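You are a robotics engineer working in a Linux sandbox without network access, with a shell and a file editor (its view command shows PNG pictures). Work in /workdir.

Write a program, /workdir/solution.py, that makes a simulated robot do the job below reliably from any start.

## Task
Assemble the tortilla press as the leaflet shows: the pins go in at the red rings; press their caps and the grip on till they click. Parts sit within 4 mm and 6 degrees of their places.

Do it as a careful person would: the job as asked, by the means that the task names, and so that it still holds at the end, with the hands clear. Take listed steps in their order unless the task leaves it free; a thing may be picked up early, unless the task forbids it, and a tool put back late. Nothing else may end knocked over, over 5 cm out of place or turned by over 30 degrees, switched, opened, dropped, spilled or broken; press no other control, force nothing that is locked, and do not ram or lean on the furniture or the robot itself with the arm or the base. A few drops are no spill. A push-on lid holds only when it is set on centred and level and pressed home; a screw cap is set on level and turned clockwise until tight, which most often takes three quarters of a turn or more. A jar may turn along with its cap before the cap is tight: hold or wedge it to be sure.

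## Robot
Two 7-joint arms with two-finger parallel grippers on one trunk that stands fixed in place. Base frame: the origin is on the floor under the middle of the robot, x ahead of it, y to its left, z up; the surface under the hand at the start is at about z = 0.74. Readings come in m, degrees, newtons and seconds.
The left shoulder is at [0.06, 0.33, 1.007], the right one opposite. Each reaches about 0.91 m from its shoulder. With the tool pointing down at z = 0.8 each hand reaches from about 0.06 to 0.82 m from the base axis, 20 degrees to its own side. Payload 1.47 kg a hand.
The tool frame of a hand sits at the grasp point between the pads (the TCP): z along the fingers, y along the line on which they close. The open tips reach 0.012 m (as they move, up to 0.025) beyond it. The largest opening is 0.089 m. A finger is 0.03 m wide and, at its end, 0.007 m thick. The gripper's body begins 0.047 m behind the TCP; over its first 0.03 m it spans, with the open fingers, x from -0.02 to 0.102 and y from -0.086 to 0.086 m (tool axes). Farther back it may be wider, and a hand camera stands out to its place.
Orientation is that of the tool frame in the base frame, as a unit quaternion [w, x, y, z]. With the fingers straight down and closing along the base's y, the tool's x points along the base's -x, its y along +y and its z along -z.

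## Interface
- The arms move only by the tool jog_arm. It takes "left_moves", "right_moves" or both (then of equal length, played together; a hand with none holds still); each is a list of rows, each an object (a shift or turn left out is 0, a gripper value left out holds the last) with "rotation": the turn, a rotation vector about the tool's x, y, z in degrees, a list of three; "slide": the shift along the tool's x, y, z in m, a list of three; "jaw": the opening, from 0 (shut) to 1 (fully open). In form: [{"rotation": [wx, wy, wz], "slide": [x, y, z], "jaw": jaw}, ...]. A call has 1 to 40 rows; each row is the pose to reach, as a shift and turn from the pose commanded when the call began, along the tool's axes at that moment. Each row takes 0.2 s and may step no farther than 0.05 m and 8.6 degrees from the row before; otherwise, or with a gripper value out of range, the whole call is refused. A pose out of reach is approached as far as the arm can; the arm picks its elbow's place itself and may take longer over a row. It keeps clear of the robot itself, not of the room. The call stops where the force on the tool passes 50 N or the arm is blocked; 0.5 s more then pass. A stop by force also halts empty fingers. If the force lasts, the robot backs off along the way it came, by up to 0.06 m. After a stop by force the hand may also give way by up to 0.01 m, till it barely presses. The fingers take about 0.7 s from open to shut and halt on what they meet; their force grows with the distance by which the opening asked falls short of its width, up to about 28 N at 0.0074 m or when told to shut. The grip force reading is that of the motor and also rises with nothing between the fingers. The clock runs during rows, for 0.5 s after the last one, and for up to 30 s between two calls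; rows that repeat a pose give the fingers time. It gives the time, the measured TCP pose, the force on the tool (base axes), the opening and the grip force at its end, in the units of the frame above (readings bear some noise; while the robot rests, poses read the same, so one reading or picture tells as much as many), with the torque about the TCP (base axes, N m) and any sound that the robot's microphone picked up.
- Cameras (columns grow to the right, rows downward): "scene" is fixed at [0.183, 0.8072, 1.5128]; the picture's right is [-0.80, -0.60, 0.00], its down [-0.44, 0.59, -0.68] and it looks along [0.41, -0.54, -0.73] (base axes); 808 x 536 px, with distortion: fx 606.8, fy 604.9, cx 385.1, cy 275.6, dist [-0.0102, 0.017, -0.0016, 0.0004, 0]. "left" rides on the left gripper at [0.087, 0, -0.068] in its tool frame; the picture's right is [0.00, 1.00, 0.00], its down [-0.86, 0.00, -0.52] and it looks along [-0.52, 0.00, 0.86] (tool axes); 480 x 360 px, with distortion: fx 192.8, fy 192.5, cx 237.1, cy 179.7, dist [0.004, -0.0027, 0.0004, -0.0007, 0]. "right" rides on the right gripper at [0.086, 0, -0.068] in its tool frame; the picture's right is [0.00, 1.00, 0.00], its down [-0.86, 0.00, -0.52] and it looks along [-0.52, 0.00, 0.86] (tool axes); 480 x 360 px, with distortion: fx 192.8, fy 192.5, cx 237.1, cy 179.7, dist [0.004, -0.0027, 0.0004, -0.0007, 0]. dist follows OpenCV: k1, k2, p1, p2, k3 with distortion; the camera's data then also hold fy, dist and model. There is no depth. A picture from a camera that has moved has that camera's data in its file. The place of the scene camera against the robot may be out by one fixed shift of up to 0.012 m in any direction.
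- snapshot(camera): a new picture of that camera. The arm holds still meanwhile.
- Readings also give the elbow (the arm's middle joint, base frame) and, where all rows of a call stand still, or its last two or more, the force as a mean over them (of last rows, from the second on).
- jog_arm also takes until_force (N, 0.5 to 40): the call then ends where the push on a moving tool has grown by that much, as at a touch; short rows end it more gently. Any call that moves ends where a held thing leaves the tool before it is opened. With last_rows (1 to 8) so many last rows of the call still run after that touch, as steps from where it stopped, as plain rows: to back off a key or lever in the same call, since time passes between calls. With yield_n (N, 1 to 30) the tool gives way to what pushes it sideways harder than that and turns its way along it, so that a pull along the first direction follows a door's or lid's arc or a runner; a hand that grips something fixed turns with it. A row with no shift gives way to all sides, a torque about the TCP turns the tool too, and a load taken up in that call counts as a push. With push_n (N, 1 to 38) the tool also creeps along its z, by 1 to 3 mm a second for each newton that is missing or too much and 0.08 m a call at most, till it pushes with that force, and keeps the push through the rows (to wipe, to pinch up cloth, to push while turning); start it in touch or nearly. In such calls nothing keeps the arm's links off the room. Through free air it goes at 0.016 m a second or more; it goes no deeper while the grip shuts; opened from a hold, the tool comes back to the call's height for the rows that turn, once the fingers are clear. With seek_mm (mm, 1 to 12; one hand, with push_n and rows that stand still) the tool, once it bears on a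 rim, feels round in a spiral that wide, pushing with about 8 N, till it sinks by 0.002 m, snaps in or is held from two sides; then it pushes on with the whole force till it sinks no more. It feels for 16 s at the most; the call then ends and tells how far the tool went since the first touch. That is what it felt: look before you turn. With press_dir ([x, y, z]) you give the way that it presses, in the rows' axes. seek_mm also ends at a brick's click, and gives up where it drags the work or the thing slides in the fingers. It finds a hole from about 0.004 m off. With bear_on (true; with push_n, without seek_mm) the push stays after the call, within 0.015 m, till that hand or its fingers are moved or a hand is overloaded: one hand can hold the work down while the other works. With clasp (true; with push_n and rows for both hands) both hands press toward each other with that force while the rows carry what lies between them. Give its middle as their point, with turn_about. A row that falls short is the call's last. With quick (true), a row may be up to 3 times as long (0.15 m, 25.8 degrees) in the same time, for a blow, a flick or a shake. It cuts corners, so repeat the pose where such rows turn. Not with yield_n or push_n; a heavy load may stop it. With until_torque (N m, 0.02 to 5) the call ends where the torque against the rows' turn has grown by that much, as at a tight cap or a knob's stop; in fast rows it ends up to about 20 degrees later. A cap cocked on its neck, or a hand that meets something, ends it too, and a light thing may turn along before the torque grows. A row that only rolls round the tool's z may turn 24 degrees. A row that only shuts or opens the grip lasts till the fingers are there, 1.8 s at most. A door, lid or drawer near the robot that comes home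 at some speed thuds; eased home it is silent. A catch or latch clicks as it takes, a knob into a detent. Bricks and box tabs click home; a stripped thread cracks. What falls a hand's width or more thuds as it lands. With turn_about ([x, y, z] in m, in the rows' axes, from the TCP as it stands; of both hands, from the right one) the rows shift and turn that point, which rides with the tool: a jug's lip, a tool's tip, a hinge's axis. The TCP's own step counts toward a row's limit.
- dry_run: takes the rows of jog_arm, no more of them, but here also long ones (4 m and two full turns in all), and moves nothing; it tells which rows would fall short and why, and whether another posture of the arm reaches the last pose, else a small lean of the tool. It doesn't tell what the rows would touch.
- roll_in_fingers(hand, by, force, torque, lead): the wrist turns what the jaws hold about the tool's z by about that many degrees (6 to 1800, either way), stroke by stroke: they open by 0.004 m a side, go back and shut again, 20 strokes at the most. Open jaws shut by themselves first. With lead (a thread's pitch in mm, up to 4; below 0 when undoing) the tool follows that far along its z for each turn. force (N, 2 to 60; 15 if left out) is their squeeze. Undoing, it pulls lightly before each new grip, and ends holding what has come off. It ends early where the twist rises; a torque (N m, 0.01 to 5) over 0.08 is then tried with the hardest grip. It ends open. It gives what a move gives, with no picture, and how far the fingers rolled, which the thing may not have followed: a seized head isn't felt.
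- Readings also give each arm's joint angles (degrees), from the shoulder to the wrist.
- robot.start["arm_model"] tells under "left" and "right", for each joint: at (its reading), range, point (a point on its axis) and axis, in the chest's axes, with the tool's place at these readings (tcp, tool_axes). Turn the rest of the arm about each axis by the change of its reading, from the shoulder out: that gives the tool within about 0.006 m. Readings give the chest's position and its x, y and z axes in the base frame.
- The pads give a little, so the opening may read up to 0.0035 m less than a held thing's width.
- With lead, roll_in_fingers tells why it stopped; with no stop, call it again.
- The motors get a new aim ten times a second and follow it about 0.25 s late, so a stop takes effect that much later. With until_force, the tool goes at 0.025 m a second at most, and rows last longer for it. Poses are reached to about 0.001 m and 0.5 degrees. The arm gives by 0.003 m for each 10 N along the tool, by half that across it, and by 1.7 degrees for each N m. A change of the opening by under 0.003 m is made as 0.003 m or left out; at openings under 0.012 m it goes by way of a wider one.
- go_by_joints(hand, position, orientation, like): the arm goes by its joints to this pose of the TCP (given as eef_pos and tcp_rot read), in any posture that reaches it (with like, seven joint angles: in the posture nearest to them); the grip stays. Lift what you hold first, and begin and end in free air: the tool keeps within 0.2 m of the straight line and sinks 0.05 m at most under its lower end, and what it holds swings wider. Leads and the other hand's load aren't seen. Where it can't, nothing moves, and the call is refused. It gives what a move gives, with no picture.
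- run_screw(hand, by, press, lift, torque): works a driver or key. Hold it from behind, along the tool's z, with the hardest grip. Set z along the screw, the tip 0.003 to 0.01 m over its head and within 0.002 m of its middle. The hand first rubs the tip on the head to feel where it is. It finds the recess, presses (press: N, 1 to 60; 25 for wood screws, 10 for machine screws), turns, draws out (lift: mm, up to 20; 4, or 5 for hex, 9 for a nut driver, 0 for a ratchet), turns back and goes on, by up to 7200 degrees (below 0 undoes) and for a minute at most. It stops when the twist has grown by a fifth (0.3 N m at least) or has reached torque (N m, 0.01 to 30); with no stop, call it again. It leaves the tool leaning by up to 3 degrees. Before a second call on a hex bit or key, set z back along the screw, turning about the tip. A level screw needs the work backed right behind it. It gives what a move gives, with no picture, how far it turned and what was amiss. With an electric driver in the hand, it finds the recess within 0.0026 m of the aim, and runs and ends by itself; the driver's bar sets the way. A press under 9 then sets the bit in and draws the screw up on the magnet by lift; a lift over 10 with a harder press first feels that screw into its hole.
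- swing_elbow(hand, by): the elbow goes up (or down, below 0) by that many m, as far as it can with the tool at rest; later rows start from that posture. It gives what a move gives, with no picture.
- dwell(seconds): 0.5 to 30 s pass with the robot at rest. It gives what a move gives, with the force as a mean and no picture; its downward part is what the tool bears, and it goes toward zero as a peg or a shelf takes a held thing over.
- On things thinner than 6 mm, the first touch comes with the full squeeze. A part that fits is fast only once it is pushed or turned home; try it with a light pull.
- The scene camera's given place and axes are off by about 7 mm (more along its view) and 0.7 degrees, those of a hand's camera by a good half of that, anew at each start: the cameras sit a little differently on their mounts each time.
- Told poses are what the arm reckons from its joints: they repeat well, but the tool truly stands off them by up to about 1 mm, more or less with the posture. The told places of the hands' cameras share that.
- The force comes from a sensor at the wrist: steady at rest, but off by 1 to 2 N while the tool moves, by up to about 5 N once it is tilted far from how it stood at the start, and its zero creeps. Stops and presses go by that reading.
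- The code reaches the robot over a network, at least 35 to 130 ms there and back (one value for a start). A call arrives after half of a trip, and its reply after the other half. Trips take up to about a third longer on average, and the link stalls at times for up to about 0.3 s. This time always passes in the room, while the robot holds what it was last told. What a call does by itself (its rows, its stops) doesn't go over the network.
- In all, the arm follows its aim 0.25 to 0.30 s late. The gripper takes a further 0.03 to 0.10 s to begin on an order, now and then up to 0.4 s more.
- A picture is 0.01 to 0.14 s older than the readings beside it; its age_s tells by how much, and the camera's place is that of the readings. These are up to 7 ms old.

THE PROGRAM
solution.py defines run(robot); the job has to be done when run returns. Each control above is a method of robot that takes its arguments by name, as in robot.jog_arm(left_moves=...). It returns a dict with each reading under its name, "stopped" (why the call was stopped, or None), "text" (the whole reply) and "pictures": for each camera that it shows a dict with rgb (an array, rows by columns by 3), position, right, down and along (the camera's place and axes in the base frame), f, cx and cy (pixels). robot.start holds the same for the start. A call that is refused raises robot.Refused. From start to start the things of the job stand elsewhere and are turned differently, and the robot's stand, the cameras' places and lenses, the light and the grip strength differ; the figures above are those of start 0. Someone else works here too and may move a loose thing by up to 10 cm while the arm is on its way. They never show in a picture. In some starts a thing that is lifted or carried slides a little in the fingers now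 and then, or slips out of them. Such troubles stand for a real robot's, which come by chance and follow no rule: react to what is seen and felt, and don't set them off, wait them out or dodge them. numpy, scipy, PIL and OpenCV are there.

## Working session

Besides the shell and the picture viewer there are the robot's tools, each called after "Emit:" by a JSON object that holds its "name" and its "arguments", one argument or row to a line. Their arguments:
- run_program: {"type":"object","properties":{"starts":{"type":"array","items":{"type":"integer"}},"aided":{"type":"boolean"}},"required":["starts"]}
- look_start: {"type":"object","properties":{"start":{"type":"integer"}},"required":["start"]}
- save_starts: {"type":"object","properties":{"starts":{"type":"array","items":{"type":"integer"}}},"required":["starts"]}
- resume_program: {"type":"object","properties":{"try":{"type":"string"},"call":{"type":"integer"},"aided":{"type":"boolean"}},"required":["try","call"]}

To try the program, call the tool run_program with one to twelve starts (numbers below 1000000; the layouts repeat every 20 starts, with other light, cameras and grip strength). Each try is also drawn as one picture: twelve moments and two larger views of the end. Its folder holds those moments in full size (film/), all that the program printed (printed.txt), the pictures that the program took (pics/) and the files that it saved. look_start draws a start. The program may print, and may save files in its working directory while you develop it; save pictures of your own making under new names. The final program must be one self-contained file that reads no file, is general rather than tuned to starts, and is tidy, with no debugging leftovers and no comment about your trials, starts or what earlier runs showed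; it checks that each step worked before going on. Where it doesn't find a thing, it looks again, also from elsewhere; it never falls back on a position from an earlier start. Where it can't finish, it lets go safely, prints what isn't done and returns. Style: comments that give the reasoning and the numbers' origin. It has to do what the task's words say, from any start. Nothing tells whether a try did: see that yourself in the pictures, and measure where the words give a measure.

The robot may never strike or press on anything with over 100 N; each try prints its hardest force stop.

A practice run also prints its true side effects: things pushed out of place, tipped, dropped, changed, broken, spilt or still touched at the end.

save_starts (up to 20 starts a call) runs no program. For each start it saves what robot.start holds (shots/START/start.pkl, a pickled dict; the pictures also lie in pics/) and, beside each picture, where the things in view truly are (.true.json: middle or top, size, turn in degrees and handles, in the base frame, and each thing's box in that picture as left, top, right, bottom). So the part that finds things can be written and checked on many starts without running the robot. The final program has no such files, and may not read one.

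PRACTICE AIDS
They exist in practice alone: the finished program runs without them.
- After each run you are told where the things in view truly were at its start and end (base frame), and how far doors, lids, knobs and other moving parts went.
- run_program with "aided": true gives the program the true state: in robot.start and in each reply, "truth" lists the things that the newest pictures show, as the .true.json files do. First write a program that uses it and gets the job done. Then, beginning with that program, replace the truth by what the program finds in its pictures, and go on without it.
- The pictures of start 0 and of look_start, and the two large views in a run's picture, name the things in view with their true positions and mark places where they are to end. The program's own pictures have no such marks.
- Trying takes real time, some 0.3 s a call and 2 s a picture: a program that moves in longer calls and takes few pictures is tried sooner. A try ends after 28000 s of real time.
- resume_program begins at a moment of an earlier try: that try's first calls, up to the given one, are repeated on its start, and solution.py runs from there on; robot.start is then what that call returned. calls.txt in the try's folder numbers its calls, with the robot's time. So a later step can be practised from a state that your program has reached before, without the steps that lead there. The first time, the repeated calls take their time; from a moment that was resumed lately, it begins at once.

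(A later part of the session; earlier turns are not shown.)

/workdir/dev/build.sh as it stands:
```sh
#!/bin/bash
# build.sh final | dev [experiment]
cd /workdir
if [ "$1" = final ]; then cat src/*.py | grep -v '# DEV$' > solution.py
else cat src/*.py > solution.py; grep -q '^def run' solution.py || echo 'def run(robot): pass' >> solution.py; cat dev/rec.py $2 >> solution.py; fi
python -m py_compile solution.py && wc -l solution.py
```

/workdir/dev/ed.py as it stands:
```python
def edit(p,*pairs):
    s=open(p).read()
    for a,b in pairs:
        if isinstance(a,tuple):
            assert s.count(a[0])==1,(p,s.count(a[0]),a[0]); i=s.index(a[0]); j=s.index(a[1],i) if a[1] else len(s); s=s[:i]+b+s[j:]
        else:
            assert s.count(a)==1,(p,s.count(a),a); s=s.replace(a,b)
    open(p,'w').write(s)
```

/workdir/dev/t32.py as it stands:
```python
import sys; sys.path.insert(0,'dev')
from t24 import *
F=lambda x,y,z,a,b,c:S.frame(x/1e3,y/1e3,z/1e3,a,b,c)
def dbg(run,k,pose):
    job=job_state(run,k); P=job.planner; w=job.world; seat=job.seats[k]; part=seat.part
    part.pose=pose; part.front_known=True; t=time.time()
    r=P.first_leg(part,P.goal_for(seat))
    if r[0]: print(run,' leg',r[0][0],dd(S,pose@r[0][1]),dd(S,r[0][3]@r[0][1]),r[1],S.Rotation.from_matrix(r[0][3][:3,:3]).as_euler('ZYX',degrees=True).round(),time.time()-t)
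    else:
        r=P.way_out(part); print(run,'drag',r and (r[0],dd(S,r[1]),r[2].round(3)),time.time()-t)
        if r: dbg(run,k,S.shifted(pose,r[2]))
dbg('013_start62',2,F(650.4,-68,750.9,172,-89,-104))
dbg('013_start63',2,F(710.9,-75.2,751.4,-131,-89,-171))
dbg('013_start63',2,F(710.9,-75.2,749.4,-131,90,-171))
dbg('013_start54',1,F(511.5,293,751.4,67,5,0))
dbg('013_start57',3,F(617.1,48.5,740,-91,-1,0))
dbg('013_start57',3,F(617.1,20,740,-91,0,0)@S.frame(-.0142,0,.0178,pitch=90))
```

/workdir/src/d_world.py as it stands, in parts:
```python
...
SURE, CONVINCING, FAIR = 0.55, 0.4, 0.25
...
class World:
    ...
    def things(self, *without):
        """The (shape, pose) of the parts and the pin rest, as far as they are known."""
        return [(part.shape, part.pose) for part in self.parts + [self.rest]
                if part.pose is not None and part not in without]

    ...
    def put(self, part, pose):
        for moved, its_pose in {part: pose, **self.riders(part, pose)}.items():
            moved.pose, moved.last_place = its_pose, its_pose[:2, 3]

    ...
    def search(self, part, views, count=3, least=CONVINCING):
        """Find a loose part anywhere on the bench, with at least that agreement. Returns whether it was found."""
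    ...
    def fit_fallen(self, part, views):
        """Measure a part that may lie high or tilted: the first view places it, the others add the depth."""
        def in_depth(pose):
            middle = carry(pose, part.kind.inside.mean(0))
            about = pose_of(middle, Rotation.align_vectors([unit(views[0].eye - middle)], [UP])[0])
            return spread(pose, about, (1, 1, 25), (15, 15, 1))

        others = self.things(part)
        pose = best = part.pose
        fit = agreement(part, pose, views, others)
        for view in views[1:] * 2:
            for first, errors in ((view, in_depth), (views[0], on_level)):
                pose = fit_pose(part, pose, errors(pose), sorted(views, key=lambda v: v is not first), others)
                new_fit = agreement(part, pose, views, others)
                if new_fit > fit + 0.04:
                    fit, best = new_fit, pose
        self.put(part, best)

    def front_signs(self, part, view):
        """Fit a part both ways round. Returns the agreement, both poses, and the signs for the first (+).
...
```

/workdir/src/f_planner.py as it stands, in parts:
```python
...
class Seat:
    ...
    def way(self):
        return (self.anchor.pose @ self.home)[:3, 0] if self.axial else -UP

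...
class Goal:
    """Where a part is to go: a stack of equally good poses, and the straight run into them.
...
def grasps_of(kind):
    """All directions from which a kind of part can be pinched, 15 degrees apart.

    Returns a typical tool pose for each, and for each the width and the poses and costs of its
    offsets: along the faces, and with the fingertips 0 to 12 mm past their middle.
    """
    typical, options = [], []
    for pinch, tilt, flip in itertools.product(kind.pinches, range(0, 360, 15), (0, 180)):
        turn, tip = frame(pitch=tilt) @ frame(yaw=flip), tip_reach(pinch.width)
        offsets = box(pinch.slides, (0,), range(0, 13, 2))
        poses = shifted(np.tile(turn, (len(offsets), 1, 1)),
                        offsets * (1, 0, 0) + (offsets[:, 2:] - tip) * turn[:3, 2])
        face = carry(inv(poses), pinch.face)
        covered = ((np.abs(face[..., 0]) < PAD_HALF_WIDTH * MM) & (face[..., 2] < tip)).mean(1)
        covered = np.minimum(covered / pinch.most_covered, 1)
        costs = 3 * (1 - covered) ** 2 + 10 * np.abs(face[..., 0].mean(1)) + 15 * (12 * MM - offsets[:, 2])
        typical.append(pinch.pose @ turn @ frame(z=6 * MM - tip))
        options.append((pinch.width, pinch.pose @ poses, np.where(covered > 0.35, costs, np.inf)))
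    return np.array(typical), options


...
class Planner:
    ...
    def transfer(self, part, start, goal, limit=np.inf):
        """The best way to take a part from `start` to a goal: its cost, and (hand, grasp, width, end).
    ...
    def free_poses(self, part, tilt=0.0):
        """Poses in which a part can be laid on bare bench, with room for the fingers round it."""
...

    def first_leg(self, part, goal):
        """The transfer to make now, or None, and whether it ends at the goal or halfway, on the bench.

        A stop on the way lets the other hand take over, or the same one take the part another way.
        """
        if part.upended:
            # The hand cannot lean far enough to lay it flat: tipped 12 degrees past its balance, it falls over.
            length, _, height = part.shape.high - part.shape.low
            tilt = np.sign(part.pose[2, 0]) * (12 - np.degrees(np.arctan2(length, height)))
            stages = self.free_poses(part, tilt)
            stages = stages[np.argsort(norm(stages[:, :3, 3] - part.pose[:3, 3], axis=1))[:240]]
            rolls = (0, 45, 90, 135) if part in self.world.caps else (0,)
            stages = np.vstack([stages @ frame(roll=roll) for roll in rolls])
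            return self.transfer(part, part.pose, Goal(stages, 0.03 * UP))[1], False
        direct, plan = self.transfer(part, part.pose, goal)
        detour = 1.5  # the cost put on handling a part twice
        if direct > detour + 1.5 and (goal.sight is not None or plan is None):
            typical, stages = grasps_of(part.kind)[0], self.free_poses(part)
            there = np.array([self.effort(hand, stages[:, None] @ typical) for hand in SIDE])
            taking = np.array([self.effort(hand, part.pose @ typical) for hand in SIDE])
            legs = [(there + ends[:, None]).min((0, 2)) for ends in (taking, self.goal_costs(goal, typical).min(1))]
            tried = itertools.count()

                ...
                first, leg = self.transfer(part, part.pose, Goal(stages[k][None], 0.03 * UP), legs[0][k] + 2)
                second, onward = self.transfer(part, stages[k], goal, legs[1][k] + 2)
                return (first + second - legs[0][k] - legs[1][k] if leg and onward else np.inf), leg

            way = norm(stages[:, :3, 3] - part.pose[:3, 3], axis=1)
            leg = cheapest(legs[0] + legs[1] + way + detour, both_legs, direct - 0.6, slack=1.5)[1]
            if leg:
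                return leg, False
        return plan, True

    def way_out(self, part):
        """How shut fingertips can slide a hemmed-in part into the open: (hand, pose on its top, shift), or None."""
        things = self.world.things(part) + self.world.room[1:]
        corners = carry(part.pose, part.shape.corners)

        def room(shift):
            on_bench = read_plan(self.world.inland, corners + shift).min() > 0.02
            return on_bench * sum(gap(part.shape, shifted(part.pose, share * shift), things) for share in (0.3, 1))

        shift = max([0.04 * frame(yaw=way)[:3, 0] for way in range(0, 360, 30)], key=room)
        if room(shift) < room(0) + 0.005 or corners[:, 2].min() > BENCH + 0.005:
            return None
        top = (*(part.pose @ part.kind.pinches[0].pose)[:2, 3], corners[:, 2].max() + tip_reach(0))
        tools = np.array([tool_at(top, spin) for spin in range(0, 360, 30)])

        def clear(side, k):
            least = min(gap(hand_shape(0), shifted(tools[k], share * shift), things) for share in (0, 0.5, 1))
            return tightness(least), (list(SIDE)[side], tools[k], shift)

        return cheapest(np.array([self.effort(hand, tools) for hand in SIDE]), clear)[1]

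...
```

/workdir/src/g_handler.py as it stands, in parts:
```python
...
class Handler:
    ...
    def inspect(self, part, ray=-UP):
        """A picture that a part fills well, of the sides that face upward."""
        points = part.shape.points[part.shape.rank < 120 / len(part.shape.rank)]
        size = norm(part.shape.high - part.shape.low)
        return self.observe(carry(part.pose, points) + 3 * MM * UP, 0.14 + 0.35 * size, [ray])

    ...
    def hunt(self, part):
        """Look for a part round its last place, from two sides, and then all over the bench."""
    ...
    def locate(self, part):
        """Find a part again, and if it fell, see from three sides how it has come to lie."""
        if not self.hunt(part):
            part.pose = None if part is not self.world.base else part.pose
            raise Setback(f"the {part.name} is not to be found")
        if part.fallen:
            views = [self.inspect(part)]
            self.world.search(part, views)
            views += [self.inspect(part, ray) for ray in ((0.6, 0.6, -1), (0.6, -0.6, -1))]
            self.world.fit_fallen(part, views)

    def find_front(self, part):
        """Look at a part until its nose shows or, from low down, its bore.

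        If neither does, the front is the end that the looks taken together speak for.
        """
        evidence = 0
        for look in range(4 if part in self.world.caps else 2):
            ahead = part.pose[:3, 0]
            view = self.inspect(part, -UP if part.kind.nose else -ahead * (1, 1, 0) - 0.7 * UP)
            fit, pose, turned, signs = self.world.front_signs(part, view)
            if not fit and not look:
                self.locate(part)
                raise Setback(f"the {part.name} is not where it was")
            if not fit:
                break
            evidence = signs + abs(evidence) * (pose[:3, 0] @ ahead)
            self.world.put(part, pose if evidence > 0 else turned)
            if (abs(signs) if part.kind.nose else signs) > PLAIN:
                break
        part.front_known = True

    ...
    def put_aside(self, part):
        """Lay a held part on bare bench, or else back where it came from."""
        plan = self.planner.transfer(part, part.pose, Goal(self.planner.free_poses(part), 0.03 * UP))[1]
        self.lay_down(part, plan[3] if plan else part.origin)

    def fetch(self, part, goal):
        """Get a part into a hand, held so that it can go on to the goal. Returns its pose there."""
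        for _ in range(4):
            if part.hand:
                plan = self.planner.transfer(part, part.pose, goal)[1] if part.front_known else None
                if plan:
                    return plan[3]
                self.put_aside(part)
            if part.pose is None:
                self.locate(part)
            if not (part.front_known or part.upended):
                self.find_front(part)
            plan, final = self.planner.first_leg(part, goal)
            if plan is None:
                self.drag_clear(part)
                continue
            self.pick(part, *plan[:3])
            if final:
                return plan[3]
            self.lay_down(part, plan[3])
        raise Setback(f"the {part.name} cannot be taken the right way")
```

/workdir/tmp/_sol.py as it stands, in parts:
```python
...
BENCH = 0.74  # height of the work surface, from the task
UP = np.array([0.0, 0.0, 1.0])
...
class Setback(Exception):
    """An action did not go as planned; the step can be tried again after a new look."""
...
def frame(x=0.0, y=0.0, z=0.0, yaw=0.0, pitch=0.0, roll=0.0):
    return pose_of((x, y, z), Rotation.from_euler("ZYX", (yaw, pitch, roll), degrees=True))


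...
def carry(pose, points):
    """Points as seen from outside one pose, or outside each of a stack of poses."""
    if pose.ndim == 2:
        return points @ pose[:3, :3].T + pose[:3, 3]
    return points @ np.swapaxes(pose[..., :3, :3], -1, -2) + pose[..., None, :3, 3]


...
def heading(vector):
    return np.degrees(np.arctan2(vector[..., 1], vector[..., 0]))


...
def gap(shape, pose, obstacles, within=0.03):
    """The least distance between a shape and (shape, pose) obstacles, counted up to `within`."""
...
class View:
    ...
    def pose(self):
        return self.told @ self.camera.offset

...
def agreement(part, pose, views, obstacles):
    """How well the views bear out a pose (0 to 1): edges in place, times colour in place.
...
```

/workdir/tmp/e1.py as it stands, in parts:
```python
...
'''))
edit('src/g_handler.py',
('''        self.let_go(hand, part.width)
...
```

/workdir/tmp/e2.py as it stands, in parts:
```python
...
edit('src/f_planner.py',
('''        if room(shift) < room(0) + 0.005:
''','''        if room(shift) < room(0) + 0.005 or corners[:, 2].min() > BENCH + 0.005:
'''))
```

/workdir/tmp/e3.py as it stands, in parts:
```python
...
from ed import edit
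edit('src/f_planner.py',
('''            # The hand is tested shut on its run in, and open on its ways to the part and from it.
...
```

```bash
cd /workdir && grep -c DRAG_CLEAR runs/014_*/log.txt; grep -n -A9 "DRAG_CLEAR" runs/014_start58/log.txt | sed -n '/#/p;/DRAG/p' | grep -v -E "snap|w88" | tail -22 | cut -c1-190; grep -E "FALLEN after|PLAN|PRINT" runs/014_start58/log.txt | tail -9 | cut -c1-150; echo; grep -E "FALLEN after|PLAN|PRINT|DRAG" runs/014_start63/log.txt | sed -n 5,34p | cut -c1-150
```

```text
runs/014_start54/log.txt:0
runs/014_start57/log.txt:9
runs/014_start58/log.txt:9
runs/014_start62/log.txt:7
runs/014_start63/log.txt:5
runs/014_start64/log.txt:7
69: DRAG_CLEAR pin
71: DRAG_CLEAR pin
113: DRAG_CLEAR pin
115: DRAG_CLEAR pin
117: DRAG_CLEAR pin
204: DRAG_CLEAR pin
208-  # 163 t396 jog   L [642.3, 21.3, 885.9] -180/0 w0.0 F[0.57, -0.16, 0.23] el[0.29, 0.25, 1.18] 
209-  # 164 t400 jog 10.0  L [642.8, 20.1, 831.5] -180/0 w0.0 F[0.25, -0.01, 0.17] 
210-  # 165 t403 jog 4.0  L [643.0, 19.7, 785.5] 180/0 w0.0 F[-0.81, -0.4, 3.57] 
211-  # 166 t406 jog   L [677.5, 39.8, 785.6] 180/0 w0.0 F[-0.28, -0.67, 3.88] el[0.32, 0.25, 1.13] 
212-  # 167 t409 jog 10.0  L [677.3, 40.6, 828.4] 180/0 w0.0 F[0.19, -0.01, 0.24] 
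249: DRAG_CLEAR pin
251-  # 189 t464 jog   L [677.7, 41.6, 886.3] 180/0 w0.0 F[-0.02, 0.01, 0.46] el[0.31, 0.25, 1.15] 
252-  # 190 t468 jog 10.0  L [677.0, 41.4, 832.0] -180/0 w0.0 F[0.18, -0.11, 0.14] 
253-  # 191 t471 jog 4.0  L [678.2, 40.9, 785.7] -180/0 w0.0 F[-1.07, -0.24, 3.37] stopped in row 15 (left hand): the force on the tool changed by as much as was asked; the commanded pose no
254-  # 192 t474 jog   L [718.3, 40.7, 785.8] -180/0 w0.0 F[-1.02, 0.5, 3.85] el[0.34, 0.23, 1.05] 
255-  # 193 t477 jog 10.0  L [718.1, 40.4, 828.7] -180/0 w0.0 F[-0.06, -0.06, 0.31] 
257-  # 194 t479 jog 10.0  L [716.2, 41.9, 864.7] -180/0 w0.0 F[0.0, 0.4, 0.7] left hand out of reach, approached as far as the arm can: row 3 (row 3: the arm is stretched; short by 0.018 m 
258-  # 195 t481 jog 10.0  L [714.9, 41.6, 874.8] 180/0 w0.0 F[0.0, 0.0, 0.3] left hand out of reach, approached as far as the arm can: row 1 (row 1: the arm is stretched; short by 0.007 m a
296: DRAG_CLEAR pin
298: DRAG_CLEAR pin
PRINT DROP pin carry 0.67 [641.0, 8.0, 887.0]
PRINT lid's pin: the pin slipped out of the fingers
  FALLEN after [642.6, 20.7, 750.7] ypr [20.0, 4.0, -0.0] 0.47
  FALLEN after [677.6, 41.3, 751.2] ypr [18.0, 5.0, -0.0] 0.5
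  FALLEN after [718.0, 41.2, 751.6] ypr [20.0, 5.0, 1.0] 0.5
PRINT lid's pin: there is no way to take the pin
PRINT lid's pin: there is no way to take the pin
PRINT Not done: lid's pin, lid's pin's cap, lever, lever's pin, lever's pin's cap, grip
PRINT calls 235 real 722 cpu 89

  FALLEN after [475.5, -244.5, 751.3] ypr [92.0, -15.0, -0.0] 0.62
 PLAN pin right [475.5, -244.1, 773.1] 92/15 -> [512.8, -310.0, 771.5] 180/3 stage
 PLAN pin right [535.8, -310.0, 770.3] 180/12 -> [694.1, 5.0, 812.4] 91/21 final
 PLAN cap right [730.1, -207.4, 772.3] -149/15 -> [489.5, -98.9, 772.7] 150/15 stage
PRINT DROP cap carry 0.30 [723.0, -108.0, 886.0]
PRINT lid's pin's cap: the cap slipped out of the fingers
  FALLEN after [769.7, -19.1, 751.4] ypr [55.0, -1.0, 0.0] 0.76
 PLAN cap left [762.9, -15.6, 773.0] 144/30 -> [663.2, 233.1, 772.1] 150/30 stage
 PLAN cap left [664.3, 220.1, 770.7] 60/15 -> [697.1, 135.9, 814.2] -93/21 final
 PLAN lever right [658.2, -116.4, 770.7] 176/15 -> [545.8, 74.5, 848.6] 179/15 final
PRINT DROP lever lift [659.0, -118.0, 791.0]
PRINT lever: the lever slipped out of the fingers
  FALLEN after [659.3, -116.9, 739.9] ypr [-93.0, 1.0, -0.0] 0.65
 PLAN lever right [657.9, -117.1, 771.3] 176/15 -> [545.8, 74.5, 848.6] 179/15 final
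 PLAN pin right [531.8, -252.1, 775.8] 93/15 -> [466.6, 10.3, 846.8] 89/15 final
PRINT DROP pin lift [530.0, -234.0, 842.0]
PRINT lever's pin: the pin slipped out of the fingers
  FALLEN after [530.6, -258.2, 753.0] ypr [92.0, -9.0, -16.0] 0.59
 PLAN pin right [524.3, -255.8, 775.7] 91/18 -> [543.6, -283.7, 773.5] -150/3 stage
 PLAN pin right [563.7, -272.1, 770.3] -150/12 -> [466.6, 9.7, 848.7] 89/15 final
 PLAN cap right [703.6, -267.3, 772.2] 171/15 -> [519.9, -101.2, 772.7] -60/15 stage
PRINT DROP cap carry 0.23 [648.0, -178.0, 885.0]
PRINT lever's pin's cap: the cap slipped out of the fingers
  FALLEN after [359.5, 42.5, 743.1] ypr [89.0, 2.0, -18.0] 0.04
  FALLEN after [646.1, -413.7, 710.1] ypr [86.0, -82.0, 67.0] 0.11
PRINT lever's pin's cap: the cap is not where it was
 DRAG_CLEAR cap
  FALLEN after [649.7, -32.8, 751.0] ypr [-67.0, -88.0, -157.0] 0.62
 DRAG_CLEAR cap
  FALLEN after [359.8, 43.5, 741.5] ypr [82.0, 11.0, 3.0] 0.1
```

```bash
cd /workdir && for r in 011_start47 012_start59 013_start54; do echo == $r; grep -B4 "slipped" runs/$r/log.txt | grep -v "fit " | cut -c1-260 | head -12; done
```

```text
== 011_start47
  # 34 t93 jog 10.0  L [623.0, 490.0, 786.1] -109/0 w44.9 F[0.58, -0.22, -0.05] 
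  # 35 t94 jog   L [623.0, 490.0, 786.2] -109/0 w36.1 F[0.51, -0.11, 0.09] el[0.26, 0.39, 1.22] 
  # 36 t98 jog 10.0  L [623.7, 489.9, 878.5] -109/0 w0.0 F[0.4, 0.0, 0.1] stopped in row 5 (left hand): the held thing left the tool; the commanded pose is now the measured one
PRINT lid: the lid slipped out of the fingers
--
  # 45 t113 jog 10.0  L [625.3, 489.3, 786.6] -110/0 w44.9 F[0.56, -0.03, 0.0] 
  # 46 t114 jog   L [625.0, 489.4, 786.8] -110/0 w36.1 F[0.22, -0.09, 0.31] el[0.26, 0.39, 1.22] 
  # 47 t116 jog 10.0  L [626.2, 489.8, 822.1] -110/0 w0.0 F[0.4, -0.1, 0.0] stopped in row 2 (left hand): the held thing left the tool; the commanded pose is now the measured one
PRINT lid: the lid slipped out of the fingers
== 012_start59
  # 175 t417 jog 10.0  L [631.7, -44.3, 777.4] 178/15 w44.8 F[-0.64, -0.18, -0.24] 
  # 176 t418 jog   L [631.6, -44.3, 777.4] 178/15 w36.0 F[-0.75, -0.02, -0.24] el[0.31, 0.25, 1.15] 
  # 177 t422 jog 10.0  L [631.9, -43.9, 862.8] 178/15 w0.0 F[-0.6, -0.1, 0.0] heard: thud | stopped in row 5 (left hand): the held thing left the tool; the commanded pose is now the measured one
PRINT lever: the lever slipped out of the fingers
== 013_start54
  # 37 t93 jog 10.0  L [585.0, 445.0, 787.1] -4/0 w44.4 F[-0.2, 0.09, 0.03] 
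  # 38 t95 jog   L [585.0, 444.9, 787.2] -5/0 w36.1 F[-0.41, -0.2, 0.5] el[0.24, 0.34, 1.24] 
  # 39 t98 jog 10.0  L [585.3, 445.8, 861.7] -4/0 w0.0 F[0.2, -0.4, -0.1] stopped in row 5 (left hand): the held thing left the tool; the commanded pose is now the measured one
PRINT lid: the lid slipped out of the fingers
--
  # 99 t234 jog   R [502.8, 207.8, 908.2] -112/0 w21.1 F[0.26, 0.17, -0.34] el[0.25, -0.13, 1.13] 
PRINT DROP pin carry 0.92 [503.0, 208.0, 887.0]
  # 100 t235 jog   R [502.8, 207.7, 908.3] -112/0 w41.1 F[-0.1, 0.02, 0.13] el[0.25, -0.13, 1.13] 
  # 101 t236 jog   R [502.9, 207.7, 908.3] -112/0 w0.0 F[-0.08, 0.02, 0.26] el[0.25, -0.13, 1.13] 
PRINT lid's pin: the pin slipped out of the fingers
```

```bash
cd /workdir && grep -n -A32 -m1 "DRAG_CLEAR" runs/014_start63/log.txt | cut -c1-190; grep -n -A12 -m2 "DRAG_CLEAR" runs/014_start63/log.txt | tail -12 | cut -c1-190
```

```text
645: DRAG_CLEAR cap
646-  # 483 t1148 jog   R [649.9, -34.0, 887.4] -180/0 w0.0 F[0.79, -0.22, 0.2] el[0.28, -0.23, 1.19] 
647-  # 484 t1151 jog 10.0  R [649.6, -33.6, 828.7] -180/0 w0.0 F[0.72, -0.1, 0.41] 
648-  # 485 t1153 jog 4.0  R [650.0, -32.9, 804.7] -180/0 w0.0 F[0.7, -0.3, 0.9] stopped in row 8 (right hand): the force on the tool changed by as much as was asked; the commanded pose now 
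649-  # 486 t1156 jog   R [669.8, -68.7, 780.7] -180/0 w0.0 F[0.61, -0.03, 0.17] el[0.3, -0.24, 1.15] 
650-  # 487 t1159 jog 10.0  R [669.4, -68.4, 825.9] -180/0 w0.0 F[0.66, -0.09, 0.14] 
651- LOCATE cap
652-  # 488 t1163 jog 10.0  R [669.2, -68.1, 899.1] -180/0 w0.0 F[0.63, -0.07, 0.28] 
653-  # 490 t1167 jog   R [654.2, -48.1, 920.6] -150/20 w88.9 F[0.64, -0.09, 0.53] el[0.23, -0.28, 1.25] 
654-  # 491 snap right
655-      fit cap 0.70 [3.0, 0.5, 0.3] [71.5, -67.8, 71.5]
656-      fit cap 0.26 [1.4, -9.9, -1.2] [-47.6, 80.6, 47.6]
657-      fit cap 0.57 [-9.7, -2.9, 0.3] [70.6, -68.4, 70.6]
658-  # 493 t1171 jog   R [602.1, -60.3, 887.9] -150/0 w88.9 F[0.43, -0.36, -0.03] el[0.24, -0.26, 1.23] 
659-  # 494 t1174 jog 10.0  R [601.1, -60.5, 833.5] -150/0 w88.9 F[0.67, -0.18, 0.14] 
660-  # 495 snap right
661-      fit cap 0.51 [2.5, 2.1, 0.3] [108.1, -32.7, 108.1]
662-      fit cap 0.37 [-16.1, -5.4, 0.3] [24.2, -87.6, 24.2]
663-      fit cap 0.27 [-13.0, 5.1, 0.3] [92.3, -50.8, 92.3]
664-      fit cap 0.39 [-7.7, 4.6, 0.0] [-0.0, -0.0, 34.2]
665-      fit cap 0.19 [-0.3, 1.6, -1.2] [-91.4, 51.7, 91.4]
666-      fit cap 0.33 [-9.8, -13.8, 0.3] [110.9, -28.8, 110.9]
667-  # 496 t1180 jog 10.0  R [601.2, -60.4, 887.0] -150/0 w88.9 F[0.56, -0.02, 0.47] 
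668-  # 498 t1187 jog   R [631.4, -31.1, 910.4] 65/39 w88.9 F[0.9, -0.11, 0.58] el[0.2, -0.27, 1.26] 
669-  # 499 t1188 jog   R [632.4, -30.6, 910.7] 60/40 w88.9 F[0.68, -0.13, 0.42] el[0.2, -0.27, 1.26] 
670-  # 500 t1192 jog 10.0  R [631.5, -29.3, 849.1] 60/40 w88.9 F[0.77, -0.18, 0.44] 
671-  # 501 snap right
672-  # 502 t1196 jog 10.0  R [631.3, -29.1, 910.8] 60/40 w88.9 F[0.86, -0.04, 0.62] 
673-  # 504 t1203 jog   R [644.1, -66.1, 906.7] -134/24 w88.9 F[0.94, -0.05, 0.57] el[0.21, -0.29, 1.26] 
674-  # 505 t1207 jog   R [648.2, -82.2, 904.0] -60/20 w88.9 F[0.86, -0.14, 0.16] el[0.23, -0.3, 1.25] 
675-  # 506 t1211 jog 10.0  R [648.7, -81.5, 837.8] -60/20 w88.9 F[0.93, -0.18, 0.27] 
676-  # 507 snap right
677-  FALLEN before [650.0, -32.9, 750.8] ypr [91.0, -90.0, 55.0] 0.47
680-  # 508 t1245 jog 10.0  R [648.1, -82.0, 905.2] -60/20 w88.9 F[0.82, -0.41, 0.42] 
681-  # 510 t1251 jog   R [650.7, -32.0, 886.4] 180/0 w0.0 F[0.84, -0.38, 0.58] el[0.28, -0.23, 1.19] 
682-  # 511 t1254 jog 10.0  R [649.0, -33.2, 829.8] 180/0 w0.0 F[0.86, -0.33, 0.39] 
683-  # 512 t1257 jog 4.0  R [649.5, -32.9, 804.7] -180/0 w0.0 F[0.8, -0.6, 1.0] stopped in row 9 (right hand): the force on the tool changed by as much as was asked; the commanded pose now 
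684-  # 513 t1260 jog   R [669.3, -68.0, 783.9] -180/0 w0.0 F[0.84, -0.24, 0.51] el[0.3, -0.24, 1.15] 
685-  # 514 t1263 jog 10.0  R [669.6, -67.5, 829.2] -180/0 w0.0 F[0.78, -0.46, 0.3] 
686- LOCATE cap
687-  # 515 t1267 jog 10.0  R [669.3, -67.9, 898.9] -180/0 w0.0 F[0.85, -0.35, 0.45] 
688-  # 517 t1271 jog   R [655.1, -47.9, 921.2] -150/20 w88.9 F[0.77, -0.22, 0.42] el[0.23, -0.28, 1.25] 
689-  # 518 snap right
690-      fit cap 0.71 [2.3, -0.6, -1.2] [-70.2, 68.7, 70.2]
691-      fit cap 0.25 [4.4, -5.1, -1.2] [-48.8, 80.1, 48.8]
```

```bash
cd /workdir && cat > tmp/e4.py <<'E'
import sys; sys.path.insert(0,'dev')
from ed import edit
edit('src/f_planner.py',
('''offsets: along the faces, and with the fingertips 0 to 12 mm past their middle.''','''offsets: along the faces, and with the fingertips up to 12 mm past their middle, or a little short.'''),
('''range(0, 13, 2))''','''range(-6, 13, 2))'''),
('''        things = self.world.things(part) + self.world.room[1:]
        corners = carry(part.pose, part.shape.corners)

''','''        things = self.world.things(part) + self.world.room[1:]
        corners = carry(part.pose, part.shape.corners)
        if corners[:, 2].min() > BENCH + 0.005 or self.transfer(part, part.pose, Goal(part.pose[None], 0.03 * UP))[1]:
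            return None  # it does not lie on the bench, or the trouble is not here but where it is to go

'''),
(''' + 0.005 or corners[:, 2].min() > BENCH + 0.005:''',''' + 0.005:'''))
edit('src/d_world.py',
('''        """Measure a part that may lie high or tilted: the first view places it, the others add the depth."""''',
'''        """Measure a part that may lie high or tilted, and return the agreement.

        The first view places it, and the others add the depth.
        """'''),
('''        self.put(part, best)
''','''        self.put(part, best)
        return fit
'''))
edit('src/g_handler.py',
(('''        if not self.hunt(part):''','''    def find_front'''),'''        found = self.hunt(part)
        if found and part.fallen:
            views = [self.inspect(part)]
            self.world.search(part, views)
            views += [self.inspect(part, ray) for ray in ((0.6, 0.6, -1), (0.6, -0.6, -1))]
            found = self.world.fit_fallen(part, views) > FAIR
        if not found:
            part.pose = None if part is not self.world.base else part.pose
            raise Setback(f"the {part.name} is not to be found")

'''))
E
python tmp/e4.py; cat >> dev/t32.py <<'E'
dbg('014_start64',2,F(829.5,-25.9,750.5,53,0,0))
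dbg('014_start64',2,F(829.5,-25.9,750.5,233,0,0))
dbg('014_start62',5,F(873,-128.3,750.5,96,0,0))
dbg('014_start62',5,F(900,-128.3,750.5,50,0,0))
dbg('014_start58',1,F(642.6,20.7,750.7,20,4,0))
E
(timeout 560 python dev/t36.py 2 011 012 > tmp/p2.txt 2>&1 &) ; python dev/t32.py; sleep 120; cat tmp/p2.txt
```

```text
013_start62  leg left [644, -54, 772] 113/31 [546, -190, 778] -0/28 False [180. -32. 135.] 32.42905354499817
013_start63  leg right [699, -68, 772] 148/30 [636, -188, 776] -30/28 False [150. -32.  90.] 11.719013214111328
013_start63  leg right [703, -66, 771] 130/30 [635, -187, 776] -30/28 False [-30.  32.  90.] 9.996720552444458
013_start54 drag ('left', '[511, 293, 787] -120/0', array([-0.04,  0.  ,  0.  ])) 3.3342092037200928
013_start54  leg left [467, 281, 773] 67/10 [505, 255, 816] -96/15 True [-96.   0.   0.] 0.07799100875854492
013_start57 drag ('left', '[620, 49, 792] 90/0', array([-0.  , -0.04,  0.  ])) 2.2080013751983643
013_start57  leg left [615, 9, 772] 179/15 [584, 170, 849] -175/15 True [-85.  -0.   0.] 0.060907602310180664
013_start57  leg left [620, 20, 783] 179/0 [573, 508, 778] -120/50 False [-30.  40.   0.] 2.4700496196746826
014_start64  leg right [824, -33, 771] -127/45 [486, -17, 771] -120/45 False [60.  0.  0.] 3.7168052196502686
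014_start64  leg right [824, -33, 771] -127/45 [482, -10, 771] 180/45 False [180.   0.   0.] 4.753615140914917
014_start62  leg right [858, -131, 771] -174/45 [543, -24, 771] -120/45 False [150.   0.   0.] 9.809667587280273
014_start62 drag None 9.905405282974243
014_start58 drag ('left', '[643, 21, 786] 180/0', array([0.04, 0.  , 0.  ])) 3.1196446418762207
014_start58 drag None 3.0213119983673096
start40 [634. 200.] <[-40.   0.]> | l0.1 | r2.4 f0.2 | l1.9 p0.6 f0.6 | l0.6 | r0.8 f0.0 | l1.2 p0.3 f0.2 | l1.2 p0.4 f0.8 9s
start41 [557. 115.] | l0.1 | l> l1.0 f0.0 | r1.2 p0.3 f0.2 | l0.7 | r> l1.0 f0.1 | r1.3 p0.4 f0.3 | r4.1 p1.7 f0.8 10s
start42 [601. 152.] | l0.4 | r1.4 f0.2 | r> l1.2 p0.7 f0.4 | l0.9 | r0.8 f0.0 | r> l1.0 p0.6 f0.3 | l2.4 p0.4 f0.9 9s
start43 [583.  73.] | l0.1 | r0.8 f0.1 | r> l1.2 p0.4 f0.3 | r0.4 | l2.5 f0.0 | r> l1.1 p0.3 f0.2 | l1.5 p0.3 f0.8 7s
start44 [557. 158.] | l0.1 | r1.2 f0.2 | r> l1.8 p0.5 f0.4 | l0.4 | r0.8 f0.0 | l1.3 p0.3 f0.2 | l1.5 p0.3 f0.7 5s
start45 [608. 302.] <[-20. -20.]> | l0.1 | l2.6 f0.1 | l2.2 p1.0 f1.0 | l0.5 | r1.0 f0.0 | l2.5 p0.4 f0.3 | l> l1.0 p0.4 f0.9 21s
start46 [639. 147.] | l0.4 | r2.8 f0.4 | r> l1.6 p0.8 f0.8 | l0.6 | r0.7 f0.0 | l1.4 p0.3 f0.3 | r> l1.1 p0.3 f1.1 5s
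start47 [607. 204.] | l0.1 | r2.7 f0.2 | r> l1.5 p0.6 f0.6 | l0.6 | r0.9 f0.0 | r> l1.1 p0.3 f0.3 | r> l1.1 p0.4 f0.9 6s
start48 [519. 132.] | l0.1 | r1.1 f0.1 | r1.0 p0.6 f0.8 | l0.9 | r> r1.0 f0.1 | l2.0 p0.3 f0.5 | r0.6 p0.0 f0.1 4s
start49 [597. 154.] | l0.2 | r2.0 f0.2 | l3.4 p0.4 f0.5 | l0.2 | r0.7 f0.0 | l1.4 p0.3 f0.3 | l1.2 p0.4 f1.0 10s
start50 [609. 138.] | l0.5 | r1.4 f0.2 | r> l1.3 p0.8 f0.5 | l0.5 | r0.8 f0.0 | r> l1.1 p0.3 f0.2 | l1.2 p0.3 f1.1 6s
start51 [606. 168.] | l0.7 | r2.4 f0.2 | l2.8 p0.7 f0.7 | l0.2 | r0.7 f0.0 | l1.9 p0.3 f0.2 | r> l0.9 p0.3 f1.0 4s
start52 [593. 100.] | l0.4 | r1.1 f0.2 | r> l1.5 p0.4 f0.4 | r0.4 | r0.7 f0.0 | r> l1.5 p0.6 f0.2 | r> l1.0 p0.3 f0.8 8s
start53 [630. 174.] | l0.1 | r2.2 f0.2 | l1.7 p0.5 f0.6 | l0.5 | r1.3 f0.0 | r> l1.1 p0.4 f0.3 | l2.5 p0.6 f1.3 4s
start54 [615. 178.] | l0.9 | r> l1.9 f0.0 | r1.3 p0.3 f0.3 | l> l0.2 | r> l1.0 f0.1 | r2.3 p0.4 f0.5 | r4.4 p2.0 f1.3 7s
start55 [614. 177.] <[-20. -20.]> | l0.8 | r2.4 f0.2 | l2.3 p0.5 f0.5 | l0.7 | r0.9 f0.0 | r> l1.1 p0.3 f0.2 | l1.6 p0.3 f0.8 11s
start56 [600. 180.] | l0.1 | r2.2 f0.2 | l1.9 p0.5 f0.5 | l0.4 | r0.8 f0.0 | l1.4 p0.3 f0.2 | r> l1.1 p0.4 f0.9 4s
start57 [660. 170.] <[-40.   0.]> | l0.1 | r2.5 f0.3 | r> l1.5 p1.0 f0.7 | l0.4 | r0.8 f0.0 | l1.9 p0.3 f0.2 | r> l0.9 p0.3 f0.9 15s
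start58 [633. 154.] | l0.1 | r2.2 f0.3 | r> l1.6 p0.6 f0.6 | l0.4 | r0.8 f0.0 | r> l1.1 p0.3 f0.2 | r> l1.4 p0.4 f1.2 7s
start59 [660.  96.] | l0.3 | r2.4 f0.5 | l3.6 p0.7 f0.8 | l1.3 | r0.7 f0.1 | r> l1.1 p0.3 f0.2 | r> l1.9 p0.4 f1.3 18s
start62 [600. 155.] | l0.4 | r1.6 f0.2 | r> l1.3 p0.5 f0.4 | l0.6 | r0.8 f0.0 | r> l1.0 p0.6 f0.3 | l2.4 p0.4 f0.9 8s
start64 [557. 159.] | l0.1 | r1.2 f0.2 | r> l1.7 p0.4 f0.4 | l0.4 | r0.8 f0.0 | l1.3 p0.3 f0.2 | l1.5 p0.3 f0.7 5s
start66 [639. 146.] | l0.4 | r2.6 f0.4 | r> l2.0 p0.8 f0.8 | l0.7 | r0.7 f0.0 | l1.4 p0.3 f0.2 | r> l1.2 p0.3 f1.1 5s
start67 [607. 205.] | l0.1 | r2.7 f0.2 | r> l1.5 p0.6 f0.6 | l0.6 | r0.9 f0.0 | r> l1.1 p0.3 f0.3 | r> l1.0 p0.4 f0.9 6s
```

```bash
cd /workdir && cat > tmp/e5.py <<'E'
import sys; sys.path.insert(0,'dev')
from ed import edit
edit('src/f_planner.py',
(('''    def first_leg(self, part, goal):''','''        direct, plan = self.transfer'''),'''    def into_open(self, part):
        """A transfer to a free place near by, or None.

        The hand cannot lean far enough to lay an upended part flat: tipped 12 degrees past its balance, it falls over.
        """
        length, _, height = part.shape.high - part.shape.low
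        toppling = part.upended and not part.hand
        stages = self.free_poses(part, toppling * np.sign(part.pose[2, 0]) * (12 - heading(np.array([height, length]))))
        stages = stages[np.argsort(norm(stages[:, :3, 3] - part.pose[:3, 3], axis=1))[:360]]
        if part in self.world.caps:
            stages = np.vstack([stages @ frame(roll=roll) for roll in (0, 45, 90, 135)])
        return self.transfer(part, part.pose, Goal(stages, 0.03 * UP))[1]

    def first_leg(self, part, goal):
        """The transfer to make now, or None if the part is hemmed in, and whether it ends at the goal.

        A stop on the bench lets the other hand take over, or the same one take the part another way.
        """
        if part.upended:
            return self.into_open(part), False
'''),
('''        return plan, True

''','''        if plan:
            return plan, True
        if gap(part.shape, part.pose, self.world.things(part)) > 0.025:
            raise Setback(f"there is no way to bring the {part.name} to its place")
        return self.into_open(part), False

'''),
('''        if corners[:, 2].min() > BENCH + 0.005 or self.transfer(part, part.pose, Goal(part.pose[None], 0.03 * UP))[1]:
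            return None  # it does not lie on the bench, or the trouble is not here but where it is to go

''','''
'''),
('''        if room(shift) < room(0) + 0.005:
''','''        if room(shift) < room(0) + 0.005 or corners[:, 2].min() > BENCH + 0.005:
'''))
edit('src/g_handler.py',
('''        plan = self.planner.transfer(part, part.pose, Goal(self.planner.free_poses(part), 0.03 * UP))[1]
''','''        plan = self.planner.into_open(part)
'''))
E
python tmp/e5.py; sed -i 's/    r=P.first_leg(part,P.goal_for(seat))/    try: r=P.first_leg(part,P.goal_for(seat))\n    except S.Setback as e: print(run,e); return/' dev/t32.py; python dev/t32.py
```

```text
013_start62  leg left [645, -57, 772] 113/46 [485, 17, 775] 30/13 False [-150.  -32.  135.] 19.889288902282715
013_start63  leg right [699, -68, 772] 148/30 [640, -195, 776] 90/28 False [-90. -32.  90.] 21.23608160018921
013_start63  leg right [703, -66, 771] 130/30 [605, -187, 776] -30/28 False [-30.  32.  90.] 16.08293128013611
013_start54 drag ('left', '[511, 293, 787] -120/0', array([-0.04,  0.  ,  0.  ])) 18.19496750831604
013_start54  leg left [467, 281, 773] 67/10 [505, 255, 816] -96/15 True [-96.   0.   0.] 0.07217717170715332
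013_start57 drag ('left', '[620, 49, 792] 90/0', array([-0.  , -0.04,  0.  ])) 14.311147928237915
013_start57  leg left [615, 9, 772] 179/15 [584, 170, 849] -175/15 True [-85.  -0.   0.] 0.07910633087158203
013_start57  leg left [620, 20, 783] 179/0 [543, 538, 778] -120/50 False [-30.  40.   0.] 2.921778440475464
014_start64  leg right [824, -33, 771] -127/45 [486, -17, 771] -120/45 False [60.  0.  0.] 3.7658560276031494
014_start64  leg right [824, -33, 771] -127/45 [482, -10, 771] 180/45 False [180.   0.   0.] 4.367530345916748
014_start62  leg right [858, -131, 771] -174/45 [543, -24, 771] -120/45 False [150.   0.   0.] 9.241896867752075
014_start62 there is no way to bring the cap to its place
014_start58 drag ('left', '[643, 21, 786] 180/0', array([0.04, 0.  , 0.  ])) 9.888482809066772
014_start58 drag None 7.987499713897705
```

```bash
cd /workdir && dev/build.sh dev && cp -r src bak/src_run015
```

```text
2363 solution.py
```

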